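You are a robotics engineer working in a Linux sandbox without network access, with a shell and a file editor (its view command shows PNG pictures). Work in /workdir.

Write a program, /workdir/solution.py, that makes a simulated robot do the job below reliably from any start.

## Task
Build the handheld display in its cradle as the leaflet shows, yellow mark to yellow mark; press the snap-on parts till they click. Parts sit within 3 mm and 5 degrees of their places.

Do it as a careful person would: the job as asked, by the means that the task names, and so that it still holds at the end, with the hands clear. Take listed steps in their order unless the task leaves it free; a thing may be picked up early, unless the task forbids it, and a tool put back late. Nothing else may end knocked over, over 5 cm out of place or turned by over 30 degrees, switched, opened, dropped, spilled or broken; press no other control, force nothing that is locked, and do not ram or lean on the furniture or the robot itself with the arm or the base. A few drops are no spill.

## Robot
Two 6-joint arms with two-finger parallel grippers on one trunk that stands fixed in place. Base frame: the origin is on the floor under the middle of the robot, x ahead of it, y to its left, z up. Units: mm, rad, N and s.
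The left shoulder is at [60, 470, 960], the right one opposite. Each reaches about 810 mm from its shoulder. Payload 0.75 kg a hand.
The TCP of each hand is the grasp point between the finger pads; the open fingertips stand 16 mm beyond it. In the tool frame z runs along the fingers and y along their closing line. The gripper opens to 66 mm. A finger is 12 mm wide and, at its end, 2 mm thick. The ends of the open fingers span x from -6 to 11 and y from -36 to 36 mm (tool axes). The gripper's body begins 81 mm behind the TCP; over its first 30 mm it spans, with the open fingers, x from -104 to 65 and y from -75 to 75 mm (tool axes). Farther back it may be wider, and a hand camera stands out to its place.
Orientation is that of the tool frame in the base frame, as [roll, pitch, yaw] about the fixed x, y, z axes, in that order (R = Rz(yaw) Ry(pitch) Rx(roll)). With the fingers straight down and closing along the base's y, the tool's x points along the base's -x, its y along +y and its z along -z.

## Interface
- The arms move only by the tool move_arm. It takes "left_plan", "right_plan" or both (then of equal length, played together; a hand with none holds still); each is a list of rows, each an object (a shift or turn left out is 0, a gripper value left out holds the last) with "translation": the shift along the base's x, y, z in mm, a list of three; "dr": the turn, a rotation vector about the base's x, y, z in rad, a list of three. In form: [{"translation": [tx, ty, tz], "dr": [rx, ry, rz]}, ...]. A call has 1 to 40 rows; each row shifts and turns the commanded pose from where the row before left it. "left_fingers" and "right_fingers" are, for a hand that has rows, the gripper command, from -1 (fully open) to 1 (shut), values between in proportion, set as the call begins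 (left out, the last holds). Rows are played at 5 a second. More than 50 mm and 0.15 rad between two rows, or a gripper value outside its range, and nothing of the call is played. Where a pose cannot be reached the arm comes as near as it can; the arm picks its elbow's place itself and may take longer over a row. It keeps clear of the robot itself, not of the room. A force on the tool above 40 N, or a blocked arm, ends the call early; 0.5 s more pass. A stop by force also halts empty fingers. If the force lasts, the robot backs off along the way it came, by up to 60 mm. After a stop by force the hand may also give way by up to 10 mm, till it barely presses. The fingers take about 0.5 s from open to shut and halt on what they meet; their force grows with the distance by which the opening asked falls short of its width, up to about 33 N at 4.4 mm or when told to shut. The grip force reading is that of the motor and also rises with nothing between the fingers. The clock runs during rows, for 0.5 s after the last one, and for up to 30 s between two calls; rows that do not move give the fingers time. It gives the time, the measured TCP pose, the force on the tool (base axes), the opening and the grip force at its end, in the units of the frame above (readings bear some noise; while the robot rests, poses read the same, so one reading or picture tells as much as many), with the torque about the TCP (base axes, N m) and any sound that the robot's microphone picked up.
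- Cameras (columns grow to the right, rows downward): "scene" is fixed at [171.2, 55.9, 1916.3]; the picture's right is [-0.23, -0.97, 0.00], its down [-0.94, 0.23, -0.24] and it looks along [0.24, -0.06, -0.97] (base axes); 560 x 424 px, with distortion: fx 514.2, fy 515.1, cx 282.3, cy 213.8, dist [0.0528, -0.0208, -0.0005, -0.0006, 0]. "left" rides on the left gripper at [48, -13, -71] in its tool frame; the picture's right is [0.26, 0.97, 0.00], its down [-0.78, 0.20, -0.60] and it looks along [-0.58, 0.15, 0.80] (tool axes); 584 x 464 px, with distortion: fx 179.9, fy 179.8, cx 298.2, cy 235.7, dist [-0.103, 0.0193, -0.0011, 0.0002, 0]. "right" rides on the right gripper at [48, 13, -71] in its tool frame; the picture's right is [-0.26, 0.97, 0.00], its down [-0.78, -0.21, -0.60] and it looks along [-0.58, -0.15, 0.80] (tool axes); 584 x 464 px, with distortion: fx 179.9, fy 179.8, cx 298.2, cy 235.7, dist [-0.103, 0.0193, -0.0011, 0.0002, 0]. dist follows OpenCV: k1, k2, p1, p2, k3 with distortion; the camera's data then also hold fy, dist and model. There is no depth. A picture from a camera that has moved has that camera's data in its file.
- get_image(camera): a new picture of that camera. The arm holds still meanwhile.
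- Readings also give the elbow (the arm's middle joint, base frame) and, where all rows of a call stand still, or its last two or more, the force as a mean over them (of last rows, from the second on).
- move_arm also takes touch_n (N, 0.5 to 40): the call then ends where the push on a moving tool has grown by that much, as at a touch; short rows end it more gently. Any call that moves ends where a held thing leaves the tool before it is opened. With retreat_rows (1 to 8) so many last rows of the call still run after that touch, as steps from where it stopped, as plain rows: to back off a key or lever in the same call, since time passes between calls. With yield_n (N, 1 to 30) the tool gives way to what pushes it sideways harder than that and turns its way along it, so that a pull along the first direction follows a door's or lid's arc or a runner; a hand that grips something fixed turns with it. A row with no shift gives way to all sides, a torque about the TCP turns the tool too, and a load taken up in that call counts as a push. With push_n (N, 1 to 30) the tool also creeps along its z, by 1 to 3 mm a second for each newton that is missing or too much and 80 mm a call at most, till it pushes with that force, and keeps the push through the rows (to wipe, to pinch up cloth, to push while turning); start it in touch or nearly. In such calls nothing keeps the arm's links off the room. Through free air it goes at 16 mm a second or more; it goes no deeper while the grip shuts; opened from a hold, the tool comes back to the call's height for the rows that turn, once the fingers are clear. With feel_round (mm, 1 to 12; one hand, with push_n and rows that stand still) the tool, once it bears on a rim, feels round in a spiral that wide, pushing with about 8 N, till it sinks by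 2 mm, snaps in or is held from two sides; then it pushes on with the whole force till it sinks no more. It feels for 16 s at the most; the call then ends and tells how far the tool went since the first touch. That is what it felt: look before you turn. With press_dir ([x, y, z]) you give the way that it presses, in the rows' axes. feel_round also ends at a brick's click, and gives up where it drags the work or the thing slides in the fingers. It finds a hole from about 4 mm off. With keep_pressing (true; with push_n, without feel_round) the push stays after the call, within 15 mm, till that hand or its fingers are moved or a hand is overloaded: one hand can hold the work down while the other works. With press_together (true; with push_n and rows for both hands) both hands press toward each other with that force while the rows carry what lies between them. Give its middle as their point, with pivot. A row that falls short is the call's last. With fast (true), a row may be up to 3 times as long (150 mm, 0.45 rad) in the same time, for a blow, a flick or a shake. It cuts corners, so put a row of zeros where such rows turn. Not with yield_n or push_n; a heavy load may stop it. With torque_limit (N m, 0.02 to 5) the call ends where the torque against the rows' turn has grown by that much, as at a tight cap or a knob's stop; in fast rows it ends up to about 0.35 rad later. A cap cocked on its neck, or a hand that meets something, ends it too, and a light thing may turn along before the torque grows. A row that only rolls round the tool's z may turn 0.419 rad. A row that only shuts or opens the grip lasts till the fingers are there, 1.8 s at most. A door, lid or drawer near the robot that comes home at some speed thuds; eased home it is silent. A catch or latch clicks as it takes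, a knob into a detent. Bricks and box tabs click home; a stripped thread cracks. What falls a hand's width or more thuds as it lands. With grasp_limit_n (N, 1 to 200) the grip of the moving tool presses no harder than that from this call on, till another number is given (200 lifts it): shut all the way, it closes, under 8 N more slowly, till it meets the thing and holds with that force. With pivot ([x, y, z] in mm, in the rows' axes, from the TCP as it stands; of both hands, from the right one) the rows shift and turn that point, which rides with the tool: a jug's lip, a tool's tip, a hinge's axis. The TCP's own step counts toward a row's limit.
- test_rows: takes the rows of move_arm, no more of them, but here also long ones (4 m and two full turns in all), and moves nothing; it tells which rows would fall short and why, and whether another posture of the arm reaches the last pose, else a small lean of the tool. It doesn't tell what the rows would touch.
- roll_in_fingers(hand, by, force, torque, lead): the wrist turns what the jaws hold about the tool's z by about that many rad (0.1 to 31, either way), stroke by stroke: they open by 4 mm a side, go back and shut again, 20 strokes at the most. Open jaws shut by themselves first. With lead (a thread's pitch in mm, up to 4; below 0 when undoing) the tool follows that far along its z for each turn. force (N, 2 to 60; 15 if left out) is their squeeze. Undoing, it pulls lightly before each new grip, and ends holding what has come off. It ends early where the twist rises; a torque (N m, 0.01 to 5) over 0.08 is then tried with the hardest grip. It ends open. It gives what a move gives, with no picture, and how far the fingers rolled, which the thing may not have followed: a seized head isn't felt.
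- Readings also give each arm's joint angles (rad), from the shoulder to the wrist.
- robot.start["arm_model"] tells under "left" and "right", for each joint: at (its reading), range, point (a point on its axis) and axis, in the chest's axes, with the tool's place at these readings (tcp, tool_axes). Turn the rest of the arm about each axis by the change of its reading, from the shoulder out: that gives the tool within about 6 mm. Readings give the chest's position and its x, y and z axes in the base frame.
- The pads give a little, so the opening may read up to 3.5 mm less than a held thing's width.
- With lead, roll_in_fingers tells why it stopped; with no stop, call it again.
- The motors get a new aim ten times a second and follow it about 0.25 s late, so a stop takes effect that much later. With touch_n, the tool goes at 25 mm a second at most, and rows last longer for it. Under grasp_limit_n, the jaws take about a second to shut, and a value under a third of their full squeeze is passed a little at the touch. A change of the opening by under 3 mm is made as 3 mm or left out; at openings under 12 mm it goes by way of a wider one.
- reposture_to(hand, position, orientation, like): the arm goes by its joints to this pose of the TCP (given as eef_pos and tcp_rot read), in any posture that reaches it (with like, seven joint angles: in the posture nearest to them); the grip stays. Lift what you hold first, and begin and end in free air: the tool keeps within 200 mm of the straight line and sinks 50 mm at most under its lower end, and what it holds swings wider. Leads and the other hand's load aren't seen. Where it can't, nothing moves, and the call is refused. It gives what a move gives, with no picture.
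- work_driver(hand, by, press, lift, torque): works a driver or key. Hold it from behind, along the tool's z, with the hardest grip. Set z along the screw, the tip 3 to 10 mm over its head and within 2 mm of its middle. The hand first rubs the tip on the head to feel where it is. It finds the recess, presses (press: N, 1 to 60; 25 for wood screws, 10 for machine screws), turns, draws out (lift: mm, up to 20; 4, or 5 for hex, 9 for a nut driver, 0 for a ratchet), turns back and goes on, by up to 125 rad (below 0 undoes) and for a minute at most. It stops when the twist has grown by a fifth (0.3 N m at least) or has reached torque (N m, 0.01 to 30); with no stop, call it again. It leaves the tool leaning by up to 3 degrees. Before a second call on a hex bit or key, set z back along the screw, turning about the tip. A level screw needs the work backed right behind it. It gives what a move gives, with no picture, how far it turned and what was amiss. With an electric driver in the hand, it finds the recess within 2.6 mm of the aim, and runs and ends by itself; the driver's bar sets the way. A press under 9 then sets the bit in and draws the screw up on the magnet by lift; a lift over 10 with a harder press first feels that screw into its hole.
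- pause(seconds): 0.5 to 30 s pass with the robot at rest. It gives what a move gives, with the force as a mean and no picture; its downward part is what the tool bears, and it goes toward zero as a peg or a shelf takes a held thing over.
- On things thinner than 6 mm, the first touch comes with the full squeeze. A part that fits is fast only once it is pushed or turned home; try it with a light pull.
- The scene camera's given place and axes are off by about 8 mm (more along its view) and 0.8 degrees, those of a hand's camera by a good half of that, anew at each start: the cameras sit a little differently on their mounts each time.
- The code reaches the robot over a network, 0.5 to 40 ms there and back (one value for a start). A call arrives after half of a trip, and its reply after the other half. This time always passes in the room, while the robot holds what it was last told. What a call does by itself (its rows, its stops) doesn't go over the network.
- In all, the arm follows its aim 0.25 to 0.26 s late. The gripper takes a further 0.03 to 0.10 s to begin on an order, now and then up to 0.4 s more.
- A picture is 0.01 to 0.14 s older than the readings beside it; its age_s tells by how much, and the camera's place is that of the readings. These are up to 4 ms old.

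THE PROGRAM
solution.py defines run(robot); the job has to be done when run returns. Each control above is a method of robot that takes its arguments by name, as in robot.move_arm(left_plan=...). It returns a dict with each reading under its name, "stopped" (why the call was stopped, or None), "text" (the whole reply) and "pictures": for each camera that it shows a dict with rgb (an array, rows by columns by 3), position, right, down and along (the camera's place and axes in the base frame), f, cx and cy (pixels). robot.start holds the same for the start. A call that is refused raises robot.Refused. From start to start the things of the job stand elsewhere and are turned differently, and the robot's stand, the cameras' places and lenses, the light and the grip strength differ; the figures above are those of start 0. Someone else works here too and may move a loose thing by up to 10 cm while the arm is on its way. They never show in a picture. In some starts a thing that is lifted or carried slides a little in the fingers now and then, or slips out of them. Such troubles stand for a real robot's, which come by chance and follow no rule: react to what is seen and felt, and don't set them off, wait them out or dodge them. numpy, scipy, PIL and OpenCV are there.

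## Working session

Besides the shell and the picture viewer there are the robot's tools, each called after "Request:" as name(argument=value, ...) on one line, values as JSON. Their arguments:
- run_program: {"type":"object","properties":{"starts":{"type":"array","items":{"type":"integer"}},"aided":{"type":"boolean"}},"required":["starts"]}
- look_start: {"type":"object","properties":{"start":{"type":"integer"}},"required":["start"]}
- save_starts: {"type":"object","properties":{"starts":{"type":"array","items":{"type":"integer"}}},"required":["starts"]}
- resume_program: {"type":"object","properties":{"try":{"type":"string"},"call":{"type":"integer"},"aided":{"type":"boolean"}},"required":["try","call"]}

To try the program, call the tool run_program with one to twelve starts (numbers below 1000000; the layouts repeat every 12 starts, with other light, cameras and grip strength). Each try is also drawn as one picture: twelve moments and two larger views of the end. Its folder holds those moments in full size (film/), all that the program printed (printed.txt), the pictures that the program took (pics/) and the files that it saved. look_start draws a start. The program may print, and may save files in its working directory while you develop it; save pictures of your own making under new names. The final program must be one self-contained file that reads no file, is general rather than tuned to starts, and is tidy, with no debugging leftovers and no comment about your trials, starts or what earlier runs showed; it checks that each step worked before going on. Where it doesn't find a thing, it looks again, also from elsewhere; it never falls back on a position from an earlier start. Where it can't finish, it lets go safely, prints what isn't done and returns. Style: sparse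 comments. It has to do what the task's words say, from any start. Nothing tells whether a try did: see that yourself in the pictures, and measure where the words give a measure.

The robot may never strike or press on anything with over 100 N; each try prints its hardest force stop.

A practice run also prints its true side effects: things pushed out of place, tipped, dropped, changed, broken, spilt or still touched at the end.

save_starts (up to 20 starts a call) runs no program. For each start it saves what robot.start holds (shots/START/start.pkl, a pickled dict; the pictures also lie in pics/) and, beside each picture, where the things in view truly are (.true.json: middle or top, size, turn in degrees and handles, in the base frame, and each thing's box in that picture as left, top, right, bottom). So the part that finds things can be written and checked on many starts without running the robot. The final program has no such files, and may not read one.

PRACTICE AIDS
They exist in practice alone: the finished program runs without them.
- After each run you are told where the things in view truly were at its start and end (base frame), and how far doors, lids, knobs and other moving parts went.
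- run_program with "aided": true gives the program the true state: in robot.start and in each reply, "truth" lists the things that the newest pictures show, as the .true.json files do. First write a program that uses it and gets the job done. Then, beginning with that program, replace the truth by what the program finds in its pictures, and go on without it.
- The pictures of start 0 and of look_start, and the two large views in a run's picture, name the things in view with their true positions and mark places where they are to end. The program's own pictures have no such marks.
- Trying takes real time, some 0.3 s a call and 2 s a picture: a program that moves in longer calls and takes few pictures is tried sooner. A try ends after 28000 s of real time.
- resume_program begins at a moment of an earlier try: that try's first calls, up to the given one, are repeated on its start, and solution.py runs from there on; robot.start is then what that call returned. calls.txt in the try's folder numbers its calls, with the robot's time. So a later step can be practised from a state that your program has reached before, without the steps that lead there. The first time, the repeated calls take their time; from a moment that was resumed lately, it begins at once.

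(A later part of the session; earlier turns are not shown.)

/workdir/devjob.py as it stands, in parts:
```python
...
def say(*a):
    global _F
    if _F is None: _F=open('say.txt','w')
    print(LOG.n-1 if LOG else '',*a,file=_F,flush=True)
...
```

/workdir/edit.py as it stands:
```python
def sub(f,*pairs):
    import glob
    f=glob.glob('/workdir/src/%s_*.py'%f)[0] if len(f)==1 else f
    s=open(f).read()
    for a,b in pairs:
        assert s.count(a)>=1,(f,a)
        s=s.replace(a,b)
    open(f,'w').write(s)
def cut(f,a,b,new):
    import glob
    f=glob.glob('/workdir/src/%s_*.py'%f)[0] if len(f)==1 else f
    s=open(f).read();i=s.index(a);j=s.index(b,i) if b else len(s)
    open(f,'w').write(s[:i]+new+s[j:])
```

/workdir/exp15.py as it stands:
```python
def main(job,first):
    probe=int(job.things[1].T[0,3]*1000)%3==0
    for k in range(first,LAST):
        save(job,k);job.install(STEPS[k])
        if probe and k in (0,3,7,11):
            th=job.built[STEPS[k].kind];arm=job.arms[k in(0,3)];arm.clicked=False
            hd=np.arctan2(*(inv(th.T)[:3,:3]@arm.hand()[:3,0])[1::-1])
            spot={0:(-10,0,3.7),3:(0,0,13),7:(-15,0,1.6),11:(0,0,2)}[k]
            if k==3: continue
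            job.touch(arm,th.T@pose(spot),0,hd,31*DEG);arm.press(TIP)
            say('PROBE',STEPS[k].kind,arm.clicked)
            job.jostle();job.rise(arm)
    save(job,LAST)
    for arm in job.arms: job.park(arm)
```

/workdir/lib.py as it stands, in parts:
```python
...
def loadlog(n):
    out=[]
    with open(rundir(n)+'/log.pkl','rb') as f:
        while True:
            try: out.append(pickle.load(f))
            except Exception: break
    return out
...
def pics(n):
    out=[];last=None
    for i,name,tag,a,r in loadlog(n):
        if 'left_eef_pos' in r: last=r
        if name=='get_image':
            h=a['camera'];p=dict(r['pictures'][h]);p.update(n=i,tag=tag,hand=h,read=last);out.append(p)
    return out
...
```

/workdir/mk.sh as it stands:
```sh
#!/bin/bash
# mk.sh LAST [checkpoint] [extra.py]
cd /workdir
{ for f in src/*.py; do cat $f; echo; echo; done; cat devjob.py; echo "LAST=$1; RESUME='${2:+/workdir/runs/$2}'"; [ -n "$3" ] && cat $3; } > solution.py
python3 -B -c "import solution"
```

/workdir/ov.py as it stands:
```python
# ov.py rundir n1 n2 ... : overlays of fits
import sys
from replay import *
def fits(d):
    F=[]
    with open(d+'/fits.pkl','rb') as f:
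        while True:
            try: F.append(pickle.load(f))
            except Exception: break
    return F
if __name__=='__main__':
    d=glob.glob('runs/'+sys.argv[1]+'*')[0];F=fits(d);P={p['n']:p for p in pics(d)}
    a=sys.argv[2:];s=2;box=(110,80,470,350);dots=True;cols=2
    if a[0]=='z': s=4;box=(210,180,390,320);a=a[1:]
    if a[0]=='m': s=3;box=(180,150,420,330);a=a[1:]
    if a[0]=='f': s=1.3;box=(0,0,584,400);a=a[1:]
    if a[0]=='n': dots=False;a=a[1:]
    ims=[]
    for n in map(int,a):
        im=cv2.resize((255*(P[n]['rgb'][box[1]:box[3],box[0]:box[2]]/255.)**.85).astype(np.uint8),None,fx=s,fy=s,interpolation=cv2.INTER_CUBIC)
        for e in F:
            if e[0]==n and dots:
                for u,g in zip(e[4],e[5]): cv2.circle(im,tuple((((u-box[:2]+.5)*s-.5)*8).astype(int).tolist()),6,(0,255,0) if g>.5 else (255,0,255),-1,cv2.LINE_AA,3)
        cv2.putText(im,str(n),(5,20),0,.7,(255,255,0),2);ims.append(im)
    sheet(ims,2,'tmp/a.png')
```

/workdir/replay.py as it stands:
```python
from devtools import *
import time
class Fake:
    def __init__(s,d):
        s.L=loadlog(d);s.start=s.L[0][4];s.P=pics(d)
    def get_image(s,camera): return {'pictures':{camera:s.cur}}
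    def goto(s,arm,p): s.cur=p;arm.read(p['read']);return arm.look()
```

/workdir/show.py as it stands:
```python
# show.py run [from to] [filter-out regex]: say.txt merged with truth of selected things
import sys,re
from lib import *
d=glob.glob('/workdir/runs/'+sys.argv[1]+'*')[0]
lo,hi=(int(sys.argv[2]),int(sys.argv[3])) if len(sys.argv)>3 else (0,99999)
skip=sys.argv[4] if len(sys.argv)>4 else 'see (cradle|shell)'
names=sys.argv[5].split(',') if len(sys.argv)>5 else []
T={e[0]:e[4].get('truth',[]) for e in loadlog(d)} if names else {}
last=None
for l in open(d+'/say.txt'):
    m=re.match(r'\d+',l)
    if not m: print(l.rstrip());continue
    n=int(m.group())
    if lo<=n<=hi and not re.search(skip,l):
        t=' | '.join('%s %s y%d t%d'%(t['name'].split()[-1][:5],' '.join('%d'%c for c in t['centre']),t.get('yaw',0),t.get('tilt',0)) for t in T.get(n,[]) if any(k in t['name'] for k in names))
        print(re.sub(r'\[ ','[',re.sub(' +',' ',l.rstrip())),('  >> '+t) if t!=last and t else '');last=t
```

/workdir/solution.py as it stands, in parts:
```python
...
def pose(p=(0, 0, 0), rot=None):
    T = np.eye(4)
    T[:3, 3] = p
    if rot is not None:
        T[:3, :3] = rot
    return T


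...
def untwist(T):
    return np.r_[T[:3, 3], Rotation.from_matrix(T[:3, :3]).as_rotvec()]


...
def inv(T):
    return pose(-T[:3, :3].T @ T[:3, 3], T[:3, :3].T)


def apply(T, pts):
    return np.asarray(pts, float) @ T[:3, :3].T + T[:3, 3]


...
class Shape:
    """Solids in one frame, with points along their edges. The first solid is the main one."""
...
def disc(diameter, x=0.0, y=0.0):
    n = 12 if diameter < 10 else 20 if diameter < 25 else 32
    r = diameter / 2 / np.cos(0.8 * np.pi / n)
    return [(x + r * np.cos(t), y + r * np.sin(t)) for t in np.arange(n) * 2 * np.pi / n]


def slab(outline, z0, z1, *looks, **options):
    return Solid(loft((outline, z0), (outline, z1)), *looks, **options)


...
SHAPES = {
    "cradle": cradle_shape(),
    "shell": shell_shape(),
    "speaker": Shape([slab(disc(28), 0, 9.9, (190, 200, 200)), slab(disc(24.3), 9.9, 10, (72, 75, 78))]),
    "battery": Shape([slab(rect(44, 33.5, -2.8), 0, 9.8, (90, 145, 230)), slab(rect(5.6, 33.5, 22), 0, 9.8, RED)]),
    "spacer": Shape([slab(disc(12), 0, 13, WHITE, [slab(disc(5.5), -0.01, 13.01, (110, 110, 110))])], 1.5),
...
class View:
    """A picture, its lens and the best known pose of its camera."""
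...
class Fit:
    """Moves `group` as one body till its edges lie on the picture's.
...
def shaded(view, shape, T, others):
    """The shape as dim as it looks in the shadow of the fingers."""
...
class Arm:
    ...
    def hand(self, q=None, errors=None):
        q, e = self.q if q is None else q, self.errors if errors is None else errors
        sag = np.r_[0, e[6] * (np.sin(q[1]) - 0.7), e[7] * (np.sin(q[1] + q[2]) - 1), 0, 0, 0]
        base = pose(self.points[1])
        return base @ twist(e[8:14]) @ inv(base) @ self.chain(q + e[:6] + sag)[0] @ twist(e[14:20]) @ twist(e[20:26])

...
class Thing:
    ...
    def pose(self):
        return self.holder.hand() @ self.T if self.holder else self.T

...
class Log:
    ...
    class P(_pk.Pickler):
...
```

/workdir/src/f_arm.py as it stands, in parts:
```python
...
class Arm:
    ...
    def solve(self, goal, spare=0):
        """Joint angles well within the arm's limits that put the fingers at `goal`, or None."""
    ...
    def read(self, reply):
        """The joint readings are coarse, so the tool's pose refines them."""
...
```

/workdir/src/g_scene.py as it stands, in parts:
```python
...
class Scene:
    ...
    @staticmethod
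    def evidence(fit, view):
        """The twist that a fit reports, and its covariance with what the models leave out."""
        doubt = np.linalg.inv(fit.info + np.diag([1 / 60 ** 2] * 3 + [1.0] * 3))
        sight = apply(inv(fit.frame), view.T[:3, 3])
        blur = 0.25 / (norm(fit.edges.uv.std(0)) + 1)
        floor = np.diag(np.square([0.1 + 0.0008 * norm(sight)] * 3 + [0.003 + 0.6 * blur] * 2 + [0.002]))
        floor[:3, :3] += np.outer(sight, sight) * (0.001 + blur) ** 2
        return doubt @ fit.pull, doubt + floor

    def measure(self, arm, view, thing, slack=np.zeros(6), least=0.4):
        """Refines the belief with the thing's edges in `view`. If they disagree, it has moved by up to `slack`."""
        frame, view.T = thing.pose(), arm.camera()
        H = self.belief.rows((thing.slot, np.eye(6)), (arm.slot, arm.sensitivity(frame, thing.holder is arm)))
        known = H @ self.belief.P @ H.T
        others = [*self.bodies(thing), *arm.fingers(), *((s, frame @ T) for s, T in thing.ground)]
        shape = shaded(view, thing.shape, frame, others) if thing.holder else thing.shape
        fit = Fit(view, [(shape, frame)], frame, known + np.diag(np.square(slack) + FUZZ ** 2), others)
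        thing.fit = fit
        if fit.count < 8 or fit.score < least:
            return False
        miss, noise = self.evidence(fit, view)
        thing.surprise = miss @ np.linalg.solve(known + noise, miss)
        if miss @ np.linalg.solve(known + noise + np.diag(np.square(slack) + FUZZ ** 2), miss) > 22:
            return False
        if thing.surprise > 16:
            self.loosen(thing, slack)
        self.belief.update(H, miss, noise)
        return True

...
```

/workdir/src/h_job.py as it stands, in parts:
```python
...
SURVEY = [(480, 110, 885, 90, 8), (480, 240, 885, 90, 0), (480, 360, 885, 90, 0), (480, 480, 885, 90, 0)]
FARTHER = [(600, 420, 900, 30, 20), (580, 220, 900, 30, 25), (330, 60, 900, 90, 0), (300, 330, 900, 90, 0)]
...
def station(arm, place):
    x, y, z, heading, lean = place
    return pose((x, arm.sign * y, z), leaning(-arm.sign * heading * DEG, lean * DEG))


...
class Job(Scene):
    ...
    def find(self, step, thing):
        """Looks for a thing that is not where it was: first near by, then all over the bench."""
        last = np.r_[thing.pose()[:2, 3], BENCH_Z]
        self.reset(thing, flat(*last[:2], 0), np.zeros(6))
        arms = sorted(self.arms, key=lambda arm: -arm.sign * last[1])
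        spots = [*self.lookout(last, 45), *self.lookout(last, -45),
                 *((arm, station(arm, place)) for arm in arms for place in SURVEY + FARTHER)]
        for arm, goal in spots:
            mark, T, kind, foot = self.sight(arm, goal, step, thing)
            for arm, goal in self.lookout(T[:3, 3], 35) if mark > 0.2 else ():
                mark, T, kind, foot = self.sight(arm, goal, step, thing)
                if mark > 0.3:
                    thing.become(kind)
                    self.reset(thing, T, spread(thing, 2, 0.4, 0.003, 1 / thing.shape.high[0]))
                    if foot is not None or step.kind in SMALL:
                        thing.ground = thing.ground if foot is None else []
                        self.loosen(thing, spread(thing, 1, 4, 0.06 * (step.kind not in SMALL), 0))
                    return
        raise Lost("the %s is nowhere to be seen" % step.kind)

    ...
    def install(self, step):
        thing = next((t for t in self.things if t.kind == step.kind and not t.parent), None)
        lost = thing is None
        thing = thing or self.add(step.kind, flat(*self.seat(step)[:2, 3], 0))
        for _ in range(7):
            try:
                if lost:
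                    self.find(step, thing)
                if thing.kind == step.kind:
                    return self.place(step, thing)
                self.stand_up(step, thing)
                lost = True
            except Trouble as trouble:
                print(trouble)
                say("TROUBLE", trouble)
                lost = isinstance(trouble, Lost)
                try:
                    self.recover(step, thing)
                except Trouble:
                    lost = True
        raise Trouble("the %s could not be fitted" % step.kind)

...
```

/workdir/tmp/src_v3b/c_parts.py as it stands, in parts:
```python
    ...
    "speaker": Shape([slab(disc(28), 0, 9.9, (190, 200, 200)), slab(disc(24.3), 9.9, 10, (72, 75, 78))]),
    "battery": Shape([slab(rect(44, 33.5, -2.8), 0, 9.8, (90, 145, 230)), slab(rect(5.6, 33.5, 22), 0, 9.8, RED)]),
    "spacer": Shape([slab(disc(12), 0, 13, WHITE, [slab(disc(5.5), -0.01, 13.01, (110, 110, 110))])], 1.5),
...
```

View /workdir/tmp/a.png

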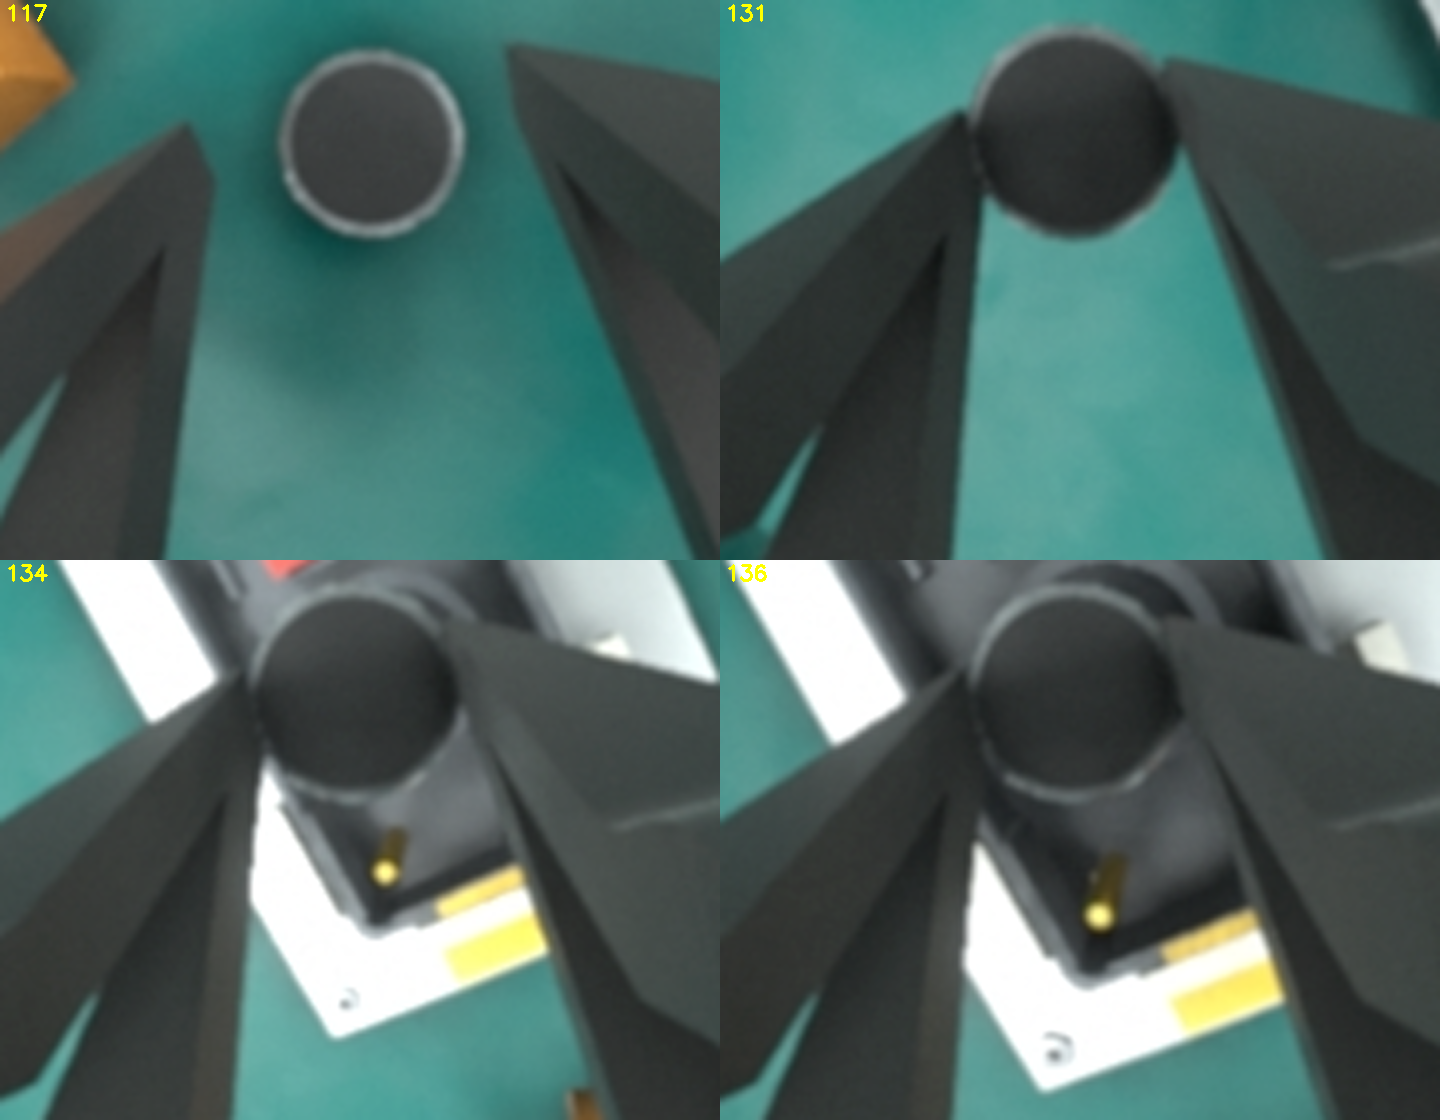

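```bash
cd /workdir && cat devtools.py | head -40; cat > t40.py <<'EOF'
from ov import *
import solution as S
np.set_printoptions(precision=2,suppress=True,linewidth=200)
cases=[]
for d in sorted(glob.glob('runs/02[679]*')):
    F=fits(d);P={p['n']:p for p in pics(d)}
    k=0
    for e in F:
        if e[2]=='speaker' and e[9]<30:
            th=dict((a,b) for a,b in e[10])
            cases.append((d,k,e,P[e[0]]));k+=1
            if k==3: break
    del P
print(len(cases))
import re
def model(rim,inner=24.3): return S.Shape([S.slab(S.disc(28),0,9.9,(rim,rim+5,rim+5)),S.slab(S.disc(inner),9.9,10,(72,75,78))])
for name,shape in (('190',model(190)),('140',model(140)),('110',model(110)),('90',model(90)),('140/25.5',model(140,25.5)),('plain',S.Shape([S.slab(S.disc(27),0,10,(72,75,78))]))):
    out=[]
    for d,k,e,p in cases:
        v=S.View(p);v.T=e[6];hand=e[8]
        T=[b for a,b in e[10] if a=='speaker'][0]
        # nominal height in hand
        L=S.inv(hand)@T
        others=[(S.SHAPES[a],b) for a,b in e[10] if a!='speaker']+[(s,hand@S.pose((0,sd*e[9]/2,0))) for sd,s in zip(S.SIDES,S.FINGERS)]
        tip=S.apply(S.inv(T)@hand,S.TIP)
        T=T@S.pose((0,0,tip[2]-5))
        sh=S.shaded(v,shape,T,others)
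        f=S.Fit(v,[(sh,T)],T,np.diag(np.square([2.5,.4,2.5,.02,.08,.004])),others)
        out.append((k,f.score,*S.untwist(S.inv(T)@f.frame)[:5]*[1,1,1,1e3,1e3]))
    out=np.array(out)
    for k in range(3): print(name,k,out[out[:,0]==k,1:].mean(0),out[out[:,0]==k,1:].std(0))
EOF
./mk.sh 18 "" exp15.py && time python3 t40.py
```

```text
from lib import *
import os
def load(*names,extra=''):
    g={}
    for n in names:
        f=glob.glob('/workdir/src/%s_*.py'%n)[0]
        exec(compile(open(f).read(),f,'exec'),g)
    return g
def overlay(view,fits,s=3,box=None,gamma=0.8,pad=25):
    pts=[(f.edges.view.project(f.edges.pts) if 0 else f.edges.uv,f.edges.normal,f.miss,f.agree) for f in fits if f.count>=5]
    A=np.vstack([p[0] for p in pts]) if pts else np.array([[0,0],[583,463]])
    if box is None: box=(*np.maximum(A.min(0)-pad,0).astype(int),*np.minimum(A.max(0)+pad,view.size).astype(int))
    im=crop(view.rgb.astype(np.uint8),*box,s,gamma,0).copy()
    for uv,n,m,a in pts:
        for u,nn,mm,aa in zip(uv,n,m,a):
            p=((u-box[:2]+.5)*s-.5)
            cv2.circle(im,tuple((p*8).astype(int).tolist()),8,(0,255,0) if aa>.5 else (255,255,0) if aa>.25 else (255,0,255),-1,cv2.LINE_AA,3)
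    return im
def render(G,view,scene,box=(0,0,584,464),s=1):
    xs=box[0]+(np.arange(int((box[2]-box[0])*s))+.5)/s-.5; ys=box[1]+(np.arange(int((box[3]-box[1])*s))+.5)/s-.5
    uv=np.stack(np.meshgrid(xs,ys),-1)
    d,c,o=G['cast'](scene,view.T[:3,3],view.rays(uv).reshape(-1,3))
    return c.reshape(len(ys),len(xs),3).clip(0,255).astype(np.uint8)
def rectify(G,view,T,z,x0,x1,y0,y1,s=6,gamma=0.8,grid=10):
    xs=np.arange(x0,x1,1/s);ys=np.arange(y1,y0,-1/s)
    X,Y=np.meshgrid(xs,ys);P=G['apply'](T,np.stack([X,Y,np.full(X.shape,z)],-1))
    uv=view.project(P).astype(np.float32)
    im=cv2.remap(view.rgb,uv,None,cv2.INTER_CUBIC).clip(0,255)
    im=(255*(im/255)**gamma).astype(np.uint8)
    for x in range(int(np.ceil(x0/grid))*grid,int(x1)+1,grid):
        for y in range(int(np.ceil(y0/grid))*grid,int(y1)+1,grid): cv2.circle(im,(int(round((x-x0)*s)),int(round((y1-y)*s))),1,(255,0,255),-1)
        cv2.putText(im,str(x),(int((x-x0)*s)-8,10),0,.35,(255,255,0))
    for y in range(int(np.ceil(y0/grid))*grid,int(y1)+1,grid): cv2.putText(im,str(y),(0,int((y1-y)*s)+4),0,.35,(255,255,0))
    return im
def dimfit(G,build,D,free,obs,iters=4,prior=1.5,first=(4,2,1,1),verbose=True):
    """obs: dicts with view, frame, spread, key, arg; build(D,arg)->[(shape,T in frame)]; obs with equal key share frame"""
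    D=dict(D);D0=dict(D);inv=G['inv']
    for o in obs: o.setdefault('frame0',o['frame'].copy())
    for it in range(iters):
        cache={}
48
190 0 [ 0.53 -0.11 -0.23  2.75  5.34 -2.03] [ 0.05  0.32  0.24  1.52  5.47 15.62]
190 1 [  0.56   0.09  -0.2    1.61   3.96 -13.47] [ 0.07  0.39  0.12  1.51  3.24 13.24]
190 2 [ 0.55 -0.01 -0.14  0.53  2.83 -4.08] [ 0.09  0.39  0.09  2.13  1.98 15.67]
140 0 [ 0.47  0.12  0.08 -1.05 -1.12  5.54] [ 0.05  0.63  0.27  2.68  5.91 18.05]
140 1 [ 0.46 -0.25 -0.1  -1.4   1.77 -9.21] [ 0.07  0.6   0.22  3.07  5.08 25.34]
140 2 [ 0.41 -0.34 -0.19 -2.69  3.22  7.74] [ 0.07  0.38  0.2   2.63  3.94 22.31]
110 0 [ 0.47 -0.36  0.22 -4.39 -5.12 14.68] [ 0.09  0.58  0.3   1.67  6.74 25.31]
110 1 [ 0.45 -0.38  0.04 -5.25 -1.79 -3.6 ] [ 0.09  0.55  0.24  1.62  5.04 34.95]
110 2 [ 0.44 -0.09 -0.08 -5.53  0.54  8.05] [ 0.09  0.48  0.28  1.69  5.99 36.67]
90 0 [ 0.55 -0.6   0.31 -5.78 -7.74 30.76] [ 0.1   0.31  0.27  0.95  5.99 34.69]
90 1 [ 0.53 -0.23  0.17 -6.15 -4.58 -6.39] [ 0.11  0.51  0.25  1.89  5.17 41.97]
90 2 [ 0.49  0.05  0.09 -6.15 -2.76 11.34] [ 0.11  0.76  0.29  2.54  6.59 51.13]
140/25.5 0 [ 0.71 -0.44  0.35 -3.41 -9.12 36.03] [ 0.05  0.47  0.16  1.82  4.1  35.12]
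140/25.5 1 [  0.67  -0.12   0.43  -4.96 -11.22   2.33] [ 0.04  0.34  0.2   2.24  5.34 43.76]
140/25.5 2 [  0.64  -0.05   0.55  -6.5  -12.19  12.99] [ 0.07  0.34  0.15  1.95  4.04 49.9 ]
plain 0 [ 0.75 -0.45  0.34 -3.71 -7.95  4.15] [ 0.03  0.29  0.14  1.17  2.25 16.12]
plain 1 [  0.71   0.01   0.26  -5.26  -7.04 -18.74] [ 0.05  0.23  0.1   1.56  2.54 30.01]
plain 2 [ 0.63  0.14  0.28 -5.42 -7.   -4.14] [ 0.1   0.44  0.23  1.26  5.72 38.27]
real	0m14.960s
user	0m13.394s
sys	0m1.567s
```

```bash
cd /workdir && sed -i "s/for name,shape in (.*/for name,shape in (('25.6',S.Shape([S.slab(S.disc(25.6),0,10,(72,75,78))])),('25.6b',S.Shape([S.slab(S.disc(25.6),0,10,(50,52,54))])),('140',S.Shape([S.slab(S.disc(27),0,9.9,(140,145,145)),S.slab(S.disc(24.6),9.9,10,(72,75,78))]))):/" t40.py && python3 t40.py
```

```text
48
25.6 0 [ 0.75 -0.47 -0.01  0.56 -0.17  0.64] [0.03 0.26 0.1  1.19 2.96 9.93]
25.6 1 [  0.76   0.04   0.03  -1.28  -2.15 -25.27] [ 0.05  0.22  0.1   1.57  2.64 10.82]
25.6 2 [  0.77   0.15   0.27  -2.52  -7.05 -12.33] [ 0.03  0.2   0.13  1.48  3.01 22.24]
25.6b 0 [ 0.75 -0.47 -0.01  0.56 -0.26  0.9 ] [ 0.02  0.26  0.1   1.19  2.84 10.49]
25.6b 1 [  0.76   0.04   0.03  -1.28  -2.15 -25.26] [ 0.05  0.22  0.1   1.57  2.64 10.82]
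25.6b 2 [  0.77   0.15   0.27  -2.52  -7.05 -12.33] [ 0.03  0.2   0.13  1.48  3.01 22.24]
140 0 [ 0.7  -0.43  0.13 -0.82 -2.65 27.17] [ 0.06  0.35  0.16  1.94  4.76 23.95]
140 1 [ 0.68 -0.13  0.23 -2.6  -6.1  -4.31] [ 0.05  0.3   0.16  2.34  4.79 31.25]
140 2 [ 0.64 -0.02  0.33 -3.96 -7.3   2.45] [ 0.05  0.26  0.15  1.94  3.65 41.8 ]
```

```bash
cd /workdir && cp -r src tmp/src_v4 && python3 - <<'EOF'
from edit import *
sub('c',('''    "battery": Shape(''','''    "held speaker": Shape([slab(disc(25.6), 0, 10, (72, 75, 78))]),
    "battery": Shape('''))
sub('g',('''        shape = shaded(view, thing.shape, frame, others) if thing.holder else thing.shape
''','''        shape = shaded(view, SHAPES.get("held " + thing.kind, thing.shape), frame, others) if thing.holder else thing.shape
'''),('''        miss, noise = self.evidence(fit, view)
        thing.surprise''','''        miss, noise = self.evidence(fit, view, 2.5 if thing.holder and not thing.period else 1)
        thing.surprise'''),('''def evidence(fit, view):''','''def evidence(fit, view, softness=1):'''),
('''blur = 0.25 / (norm''','''blur = 0.25 * softness / (norm'''))
sub('h',('''                 *((arm, station(arm, place)) for arm in arms for place in SURVEY + FARTHER)]
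        for arm, goal in spots:
''','''                 *((arm, station(arm, place)) for arm in arms for place in SURVEY + FARTHER)]
        for arm, goal in (spot for spot in spots if spot[0].solve(spot[1]) is not None):
'''),('''                lost = isinstance(trouble, Lost)
''','''                lost = isinstance(trouble, Lost) or thing.T[2, 3] == 0
'''))
EOF
sed -i 's/probe=int(job.things\[1\].T\[0,3\]\*1000)%3==0/probe=int(job.things[1].T[0,3]*1000)%2==0/; s/k in (0,3,7,11)/k in (7,11)/' exp15.py
./mk.sh 18 "" exp15.py; cat > t41.py <<'EOF'
# list of slips in all runs
from lib import *
import re,os
for d in sorted(glob.glob('runs/0[12]*')):
    if not os.path.exists(d+'/say.txt'): continue
    s=open(d+'/say.txt').read()
    ev=[(int(m.group(1)),m.group(2)) for m in re.finditer(r'^(\d+) +(STOP.*left the tool.*|TROUBLE the .* is not in the fingers)',s,re.M)]
    if not ev: continue
    L=loadlog(d)
    for n,t in ev[:2]:
        kind=re.findall(r'^(\d+) ([a-z ]+) (left|right) \[',s,re.M);kind=[k for k in kind if int(k[0])<=n][-1]
        key={'knob':'wheel','red cap':'red key','yellow cap':'yellow key','green cap':'green key'}.get(kind[1],kind[1])
        r=L[n][4];p=r[kind[2]+'_eef_pos']
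        tr=[]
        for e in L[n:n+25]:
            c=[(x['centre'],x.get('tilt')) for x in e[4].get('truth',[]) if key in x['name']]
            if c: tr=c if key!='spacer' else [x for x in c if x[0][2]<750 or x[1]]
        print(d[5:],n,kind[1],t[:14],np.round(p),tr)
EOF
python3 t41.py
```

```text
024_start114 867 green cap TROUBLE the gr [415.  -9. 832.] [([428.0, -3.0, 821.0], 95)]
024_start115 78 shell TROUBLE the sh [ 342. -229.  776.] [([500.0, -10.0, 803.0], 1)]
027_start121 638 bezel STOP stopped i [433.   4. 856.] [([437.0, 8.0, 753.0], 15)]
027_start123 726 diffuser STOP stopped i [387.  -5. 760.] [([383.0, -10.0, 740.0], 0)]
027_start123 751 diffuser STOP stopped i [384.  -1. 775.] [([382.0, -10.0, 740.0], 0)]
027_start124 893 red cap TROUBLE the re [515. -28. 814.] [([602.0, -47.0, 746.0], 95)]
027_start125 652 diffuser TROUBLE the di [385.  -6. 755.] [([385.0, -12.0, 740.0], 0)]
027_start125 679 diffuser STOP stopped i [388.  -7. 769.] [([387.0, -12.0, 740.0], 0)]
029_start134 139 speaker STOP stopped i [460. -30. 833.] [([377.0, 3.0, 745.0], 180)]
029_start135 63 shell STOP stopped i [ 368. -243.  805.] [([370.0, -239.0, 752.0], 0)]
```

Request:
run_program(starts=[128,129], aided=true)

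```text
start 128: the program crashed; ended at 1053 s after 760 calls; force stops 2, the hardest at 45 N; side effects: none; picture: runs/031_start128/film.png
truly, at the start (base frame, mm): back shell middle [326.0, -147.0, 752.0], turned -111.0 degrees; round speaker middle [508.0, -358.0, 745.0], turned -127.0 degrees; circuit board middle [470.0, 315.0, 771.0], turned -94.0 degrees; light guide middle [559.0, 347.0, 758.0], turned -99.0 degrees; diffuser middle [549.0, 256.0, 757.0], turned -96.0 degrees; black screen middle [539.0, 165.0, 758.0], turned -93.0 degrees; battery middle [341.0, -297.0, 745.0], turned -64.0 degrees; backlight frame middle [454.0, 171.0, 763.0], turned -96.0 degrees; steel bezel middle [633.0, 247.0, 756.0], turned -96.0 degrees; front cover middle [489.0, -227.0, 751.0], turned -111.0 degrees; black wheel cap middle [674.0, -381.0, 754.0], turned -90.0 degrees; tare key middle [409.0, -852.0, 791.0], slid to -0.0 (shut 0.0, open 2.0); bench scale middle [335.0, -910.0, 778.0], turned 90.0 degrees; finished display module middle [650.0, -897.0, 969.0], turned -99.0 degrees; finished display module middle [646.0, -1013.0, 968.0], turned 82.0 degrees; finished display module middle [713.0, -905.0, 969.0], turned -100.0 degrees
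truly, at the end (base frame, mm): back shell middle [500.0, -10.0, 762.0], turned -90.0 degrees; circuit board middle [499.0, -10.0, 781.0], turned -90.0 degrees; diffuser middle [499.0, 10.0, 778.0], turned -90.0 degrees; black screen middle [499.0, 10.0, 779.0], turned -90.0 degrees; backlight frame middle [499.0, 10.0, 775.0], turned -90.0 degrees; steel bezel middle [633.0, 247.0, 756.0], turned -96.0 degrees; front cover middle [489.0, -227.0, 751.0], turned -111.0 degrees; green key cap middle [671.0, -329.0, 752.0], turned -91.0 degrees; black wheel cap middle [670.0, -381.0, 754.0], turned -91.0 degrees; panel holder middle [549.0, 256.0, 748.0], turned -96.0 degrees; display leaflet middle [823.0, -42.0, 873.0], turned -91.0 degrees; peg holder middle [646.0, -303.0, 745.0], turned -91.0 degrees; tare key middle [409.0, -852.0, 791.0], slid to -0.0 (shut 0.0, open 2.0); bench scale middle [335.0, -910.0, 778.0], turned 90.0 degrees
truly, parts that move: tare key slides from 0 (shut) to 2 (open) mm: -0 at the start, -0 to -0 on the way, -0 at the end
no grip on the bezel is within reach
no grip on the bezel is within reach
no grip on the bezel is within reach
no grip on the bezel is within reach
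no grip on the bezel is within reach
no grip on the bezel is within reach
no grip on the bezel is within reach
Traceback (most recent call last):
  File "solution.py", line 1730, in run
    main(job,first)
    ~~~~^^^^^^^^^^^
  File "solution.py", line 1742, in main
    save(job,k);job.install(STEPS[k])
                ~~~~~~~~~~~^^^^^^^^^^
  File "solution.py", line 1658, in install
    raise Trouble("the %s could not be fitted" % step.kind)
<run_path>.Trouble: the bezel could not be fitted

start 129: the program ran to its end; ended at 1571 s after 1120 calls; force stops 2, the hardest at 41 N; side effects: none; picture: runs/031_start129/film.png
truly, at the start (base frame, mm): back shell middle [425.0, -260.0, 752.0], turned -81.0 degrees; round speaker middle [477.0, -400.0, 745.0], turned -72.0 degrees; white spacer middle [657.0, -175.0, 752.0], turned -105.0 degrees; white spacer middle [644.0, -225.0, 752.0], turned -105.0 degrees; white spacer middle [630.0, -276.0, 752.0], turned -105.0 degrees; white spacer middle [617.0, -326.0, 752.0], turned -105.0 degrees; circuit board middle [390.0, 362.0, 771.0], turned -74.0 degrees; light guide middle [463.0, 423.0, 758.0], turned -79.0 degrees; diffuser middle [485.0, 334.0, 757.0], turned -76.0 degrees; black screen middle [506.0, 244.0, 758.0], turned -73.0 degrees; battery middle [399.0, -431.0, 745.0], turned -84.0 degrees; backlight frame middle [425.0, 221.0, 763.0], turned -76.0 degrees; steel bezel middle [567.0, 354.0, 756.0], turned -76.0 degrees; front cover middle [525.0, -249.0, 751.0], turned -80.0 degrees; red key cap middle [705.0, -188.0, 752.0], turned -105.0 degrees; yellow key cap middle [692.0, -238.0, 752.0], turned -105.0 degrees
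truly, at the end (base frame, mm): back shell middle [500.0, -9.0, 762.0], turned -90.0 degrees; circuit board middle [501.0, -10.0, 781.0], turned -90.0 degrees; black screen middle [501.0, 10.0, 779.0], turned -89.0 degrees; steel bezel middle [501.0, 10.0, 780.0], turned -89.0 degrees; front cover middle [500.0, -9.0, 775.0], turned -90.0 degrees; red key cap middle [517.0, -37.0, 793.0], turned -77.0 degrees; yellow key cap middle [501.0, -37.0, 793.0], turned -137.0 degrees; green key cap middle [485.0, -37.0, 793.0], turned -136.0 degrees; black wheel cap middle [501.0, -64.0, 795.0], turned -76.0 degrees; panel holder middle [485.0, 334.0, 748.0], turned -76.0 degrees; tare key middle [409.0, -852.0, 791.0], slid to -0.0 (shut 0.0, open 2.0); bench scale middle [335.0, -910.0, 778.0], turned 90.0 degrees; peg holder middle [661.0, -258.0, 745.0], turned -105.0 degrees
truly, parts that move: tare key slides from 0 (shut) to 2 (open) mm: -0 at the start, -0 to -0 on the way, -0 at the end
a pose is out of reach
```

```bash
cd /workdir && python3 show.py 031_start129 0 2000 'see |nudge|press [0-9]|hover|gripped' | cut -c1-150 | sed -n 20,200p
```

```text
46 yellow cap [693.6 -239.8 746. ] 0 0.33 
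46 CHECKPOINT 0 
46 shell right [30. 180. 180.] 
81 down [-0.2 0.4 -0.1 -1.9 0. -2.4] 
86 left True [-0.2 0. 0.1 -0.1 -0.2 -4.7] 
86 CHECKPOINT 1 
86 speaker right [30. 45. 165.] 
121 slide [0.4 -0.6 -0.1] F [-8.4 -7.5 7.6] 
122 slide [-0.8 0.8 -0.2] F [-11.5 -9.6 7.3] 
122 down [1.1 -0.6 1.4 57.2 96.5 0.5] 
132 touch [-0.5 0.8 1. ] 
133 height -1 0.9193321087751194 [-2.8 -2.5 7.8] 
143 touch [-1.2 1. 1.3] 
144 height 1 1.1787119641574524 [-7.1 -4.2 5.2] 
145 rubbed [2.9 -2.2 0.9] [11.2 9.5 5.4] 
157 touch [-0.9 1.2 0.9] 
158 height 1 0.840591896266691 [-8.9 -6.5 6.1] 
163 left True [0.1 0.1 0. -0. 0. -0. ] 
163 CHECKPOINT 2 
163 battery right [30. 180. 180.] 
190 down [0.2 0.4 1.3 -10.2 -12.6 4.1] 
195 left True [0.2 -0.4 0.2 0. -0. 4.2] 
206 touch [-1. 1.6 2. ] 
209 TEXT ['heard: snap'] 
214 left True [-0.1 0. -0. -0. -0. -1. ] 
214 CHECKPOINT 3 
214 spacer right [30. 60. 165.] 
250 down [-1. 1.3 4.8 4.8 2.8 2.4] 
255 left True [0.1 -0.2 0. 0.1 0. 0. ] 
255 CHECKPOINT 4 
255 spacer right [30. 45. 150.] 
288 down [3.5 -1.2 19.3 0.9 -15.3 2.9] 
308 down [1.7 -0.5 8.7 -3.5 -12.3 4. ] 
313 left True [-0.1 0.2 0.1 -0.1 -0. -0. ] 
313 CHECKPOINT 5 
313 spacer right [30. 60. 165.] 
350 down [0.3 0.5 6.6 1.1 1.3 3.9] 
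355 left True [-0. -0.2 0. 0.1 -0. -0. ] 
355 CHECKPOINT 6 
355 spacer right [30. 45. 165.] 
394 down [1. -1.2 7. 1.2 1.6 -2.6] 
399 left True [0.1 0.2 0. -0.1 0. 0. ] 
399 CHECKPOINT 7 
399 board left [30. 0. 0.] 
433 down [-0.6 -0.7 0.7 -2.5 7.6 5.3] 
438 left True [-0.1 -0.5 -0.1 -0.3 -0.6 3.1] 
449 touch [1.6 1.9 0.5] 
457 STOP stopped in row 2 (left hand): the force on the tool passed its limit at 41 N (the readings are from after the 
457 PROBE board False 
459 CHECKPOINT 8 
459 frame left [30. 180. 0.] 
495 down [0.3 0.4 1.8 -3.9 -0.8 6.4] 
500 left True [0.1 0.3 1.2 -0.1 0.3 3. ] 
508 touch [1. 0.8 0.5] 
511 TEXT ['heard: snap'] 
516 left True [0. 0.3 0.1 -0.1 -0. 5. ] 
516 CHECKPOINT 9 
516 light guide left [30. 180. 0.] 
555 slide [-0.9 -1.2 -1.2] F [-7.6 5.1 5.4] 
556 slide [0.3 0.6 -2.7] F [-14.3 10.4 5. ] 
556 down [0.4 0.7 0.7 -88.8 56.3 -0.6] 
568 touch [1.2 1. -0.3] 
569 height -1 -0.2219350938266338 [4.8 -3.7 7.3] 
578 touch [0.2 0.7 0.1] 
579 height 1 0.14365111003074915 [-9.3 8.5 4.7] 
584 left True [-0. -0.4 -0. 0. 0. 0.3] 
584 CHECKPOINT 10 
584 diffuser left [30. 180. 0.] 
615 down [-0.3 -0. 8.3 -102.8 -94.9 5.4] 
617 TROUBLE a pose is out of reach 
628 diffuser left [30. 0. 0.] 
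658 slide [-1.6 -0.9 0.4] F [-11.7 11.5 5.6] 
659 slide [0.7 1. 0.7] F [-13.7 12.5 6.1] 
659 down [0.9 0.9 3.8 -77.7 52.4 6.3] 
669 touch [0.6 1. 0.5] 
670 height -1 0.426180019439899 [-7.7 6.7 6.1] 
682 touch [0.5 1.2 0.5] 
683 height 1 0.25649663466424144 [-4.8 5.2 6.6] 
688 left True [-0. 0.3 0. 0. -0. 0.1] 
688 CHECKPOINT 11 
688 screen left [30. 0. 0.] 
719 slide [-0.6 -0.4 0. ] F [-12.6 10.2 6.5] 
720 slide [1. 0.7 -2.2] F [-13.7 12.1 5.3] 
720 down [1. 0.8 0.4 -67.7 44.8 -0.8] 
731 touch [0. 1.2 0.6] 
732 height -1 0.5017949607142285 [-7.5 8.7 5.9] 
743 touch [0.4 1.2 0.1] 
744 height 1 0.23285697434322117 [-5.3 5. 6.7] 
749 left True [0.2 -0.2 -0.1 0. -0. 1. ] 
758 touch [0.6 1.2 0.8] 
766 STOP stopped in row 2 (left hand): the force on the tool passed its limit at 41 N (the readings are from after the 
766 PROBE screen False 
768 CHECKPOINT 12 
768 bezel left [30. 180. 0.] 
799 down [-0.1 0.2 1. 2.3 4.4 2.8] 
804 left True [0.1 -0.1 1.1 -0.2 -0. 0.5] 
812 touch [0.4 0. 0.9] 
816 TEXT ['heard: snap'] 
821 left True [-0. -0.1 0.1 -0. 0. 0.4] 
821 CHECKPOINT 13 
821 cover right [30. 180. 180.] 
862 down [-0.5 -0.3 1.7 -3.2 7.5 -0.7] 
867 left True [-0.3 0. 0.3 0. -0.2 1.6] 
874 touch [-0.5 0.7 1.8] 
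877 TEXT ['heard: snap'] 
882 left True [-0.1 0. -0.1 -0. -0.1 -0.1] 
882 CHECKPOINT 14 
882 red cap right [33. 30. 150.] 
914 down [0.1 0. 1. 5.1 2.5 3.8] 
919 left True [-0.2 -0.4 0.2 0.1 -0.1 0. ] 
935 touch [-1.5 2.9 1.1] 
936 TEXT ['heard: snap'] 
941 left True [-0.2 0.1 0. -0. -0.1 0. ] 
941 CHECKPOINT 15 
941 yellow cap right [30. 45. 105.] 
977 down [-0.4 -0.4 1. 6.4 -0.4 3. ] 
982 left True [-0.1 0.1 -0.1 -0. -0. -0. ] 
994 touch [-1.5 0.9 1.8] 
997 TEXT ['heard: snap'] 
1002 left True [-0.1 0.1 -0. -0. -0. -0. ] 
1002 CHECKPOINT 16 
1002 green cap right [30. 45. 105.] 
1037 down [0.3 -0.3 0.7 -2.7 9. -4.3] 
1042 left True [0.1 0.1 -0.1 -0. 0. -0. ] 
1050 touch [-0.8 0.2 1.9] 
1051 TEXT ['heard: snap'] 
1056 left True [-0. 0. -0. -0. -0. -0.] 
1056 CHECKPOINT 17 
1056 knob right [30. 45. 165.] 
1095 down [0.3 -0.1 0.7 4.9 2.3 0.9] 
1100 left True [-0.4 -0.1 0.5 0. -0.1 0. ] 
1112 touch [-1.8 1.9 0.7] 
1113 TEXT ['heard: snap'] 
1118 left True [0.2 -0.1 0. 0. 0.1 -0. ] 
1118 CHECKPOINT 18 
```

```bash
cd /workdir && python3 show.py 031_start128 0 2000 'see |nudge|press [0-9]|hover|gripped' | cut -c1-150 | sed -n 20,200p
```

```text
46 shell [323.5 -149.8 740. ] -111 0.46 
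46 CHECKPOINT 0 
46 shell right [30. 180. 180.] 
83 down [-0.3 -0.5 0.1 -8.1 5.7 0.8] 
88 left True [0. -0.2 -0.1 -0.1 -0.1 -2.7] 
88 CHECKPOINT 1 
88 speaker right [30. 45. 165.] 
122 slide [0.5 -0.5 0.3] F [-8.3 -7.8 6.4] 
123 slide [-1.2 1.1 0. ] F [-10.5 -8. 4.6] 
123 down [1.5 -0.8 1.7 65.3 99.9 -0.7] 
133 touch [-0.5 0.5 0.8] 
134 height -1 0.7676418133076623 [-4.2 -3.9 7.7] 
147 touch [-1.9 1.7 0.8] 
148 height 1 0.8261843952386254 [-7.9 -5.7 6.6] 
153 left True [0. 0.2 0. -0.1 0. 0. ] 
153 CHECKPOINT 2 
153 battery right [30. 180. 180.] 
185 down [0.7 -0.9 1.1 -4.3 -2.5 -1.8] 
190 left True [0.2 -0.6 0.3 0.2 -0. 1.2] 
205 touch [-2.2 2.7 1.3] 
208 TEXT ['heard: snap'] 
213 left True [0.1 -0. -0. 0. -0. -1.9] 
213 CHECKPOINT 3 
213 spacer right [30. 45. 165.] 
251 down [-0.5 0.5 5.6 0.4 6.6 4.2] 
256 left True [0.2 -0.2 0.1 0.1 0.1 0. ] 
256 CHECKPOINT 4 
256 spacer right [30. 45. 150.] 
293 down [2.6 -0.6 20.6 6.6 6.1 4.5] 
316 down [-0. -0.5 6.2 2.5 9.4 2. ] 
321 left True [-0. 0.1 0.1 -0. -0. -0. ] 
321 CHECKPOINT 5 
321 spacer right [30. 45. 165.] 
364 down [-0.2 0.1 7.2 6.3 -0.2 -1.1] 
369 left True [0.1 -0.2 0.2 0.1 0. -0. ] 
369 CHECKPOINT 6 
369 spacer right [30. 45. 165.] 
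411 down [-0.6 0.1 7.2 10.3 8.7 2.6] 
416 left True [-0.1 0.3 0.2 -0.1 -0. 0. ] 
416 CHECKPOINT 7 
416 board left [30. 0. 0.] 
446 down [-0.7 -0.5 0.9 -8.5 6.4 -0.8] 
451 left True [0.1 -0. -0.1 0.1 -0. -0.6] 
463 touch [2. 2. 0.2] 
473 STOP stopped in row 2 (left hand): the force on the tool passed its limit at 45 N (the readings are from after the 
473 PROBE board False 
475 CHECKPOINT 8 
475 frame left [30. 180. 0.] 
515 down [0.8 1.4 1.8 -7.5 9.7 -3.2] 
520 left True [0.3 0.1 1.2 -0.1 0.3 -7.7] 
530 touch [1.7 1.3 0.1] 
532 TEXT ['heard: snap'] 
537 left True [0.1 0.1 0.2 -0. 0.1 -2.7] 
537 CHECKPOINT 9 
537 light guide left [30. 180. 0.] 
572 slide [-1.2 -1. -2.2] F [-6.5 5.4 4.3] 
573 slide [0.5 0. -3.7] F [-13.2 10.4 3.7] 
574 slide [0.6 -0.1 -3.8] F [-14.1 10.5 3.6] 
575 slide [0.7 0.1 -4.1] F [-14.9 10.2 3. ] 
576 slide [1.3 0.2 -4.8] F [-18.1 15.6 4.6] 
577 slide [1.4 0.1 -5. ] F [-18.4 16.1 5.2] 
578 down [1.2 1. -2. -101.2 66.3 -9.3] 
592 touch [2.4 0.7 -0.5] 
593 height -1 -0.49025987032721297 [6.4 -6.2 7.6] 
603 touch [1.3 -0.1 -0.5] 
604 height 1 -0.5680273588406237 [-8.5 7.5 6.3] 
609 left True [-0. 0.3 -0. -0. -0. -0.1] 
609 CHECKPOINT 10 
609 diffuser left [30. 180. 0.] 
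644 slide [-0.8 -1.8 -0.4] F [-11.5 8.7 8.2] 
645 slide [0.6 0.4 -0.4] F [-14.4 12.3 7.6] 
645 down [0.7 0.6 2.6 -81.3 48.5 -3. ] 
658 touch [1.3 1.1 -0.2] 
659 height -1 -0.18005519051111385 [-8.8 7.6 6.7] 
669 touch [0.7 1.3 -0.3] 
670 height 1 -0.48888716634153795 [-7.6 7.2 5.3] 
675 left True [-0. -0.5 -0.1 -0. 0. -0.3] 
675 CHECKPOINT 11 
675 screen left [30. 0. 0.] 
707 slide [-0.9 -0.1 0.3] F [10. -6.7 9.5] 
707 down [-0.7 -0.1 2.9 -63.2 45.3 2.8] 
717 touch [-0.2 -0. -0.4] 
718 height -1 -0.3841606247250535 [3.4 -2.6 6.7] 
734 touch [1.4 0.9 -0.3] 
735 height 1 -0.35170438464958487 [-2.9 2.6 6.2] 
740 left True [0. 0.1 -0.1 -0. -0. -1.3] 
751 touch [1.4 2.1 -0.8] 
758 STOP stopped in row 2 (left hand): the force on the tool passed its limit at 40 N (the readings are from after the 
758 PROBE screen False 
760 CHECKPOINT 12 
760 TROUBLE no grip on the bezel is within reach 
760 TROUBLE no grip on the bezel is within reach 
760 TROUBLE no grip on the bezel is within reach 
760 TROUBLE no grip on the bezel is within reach 
760 TROUBLE no grip on the bezel is within reach 
760 TROUBLE no grip on the bezel is within reach 
760 TROUBLE no grip on the bezel is within reach 
```

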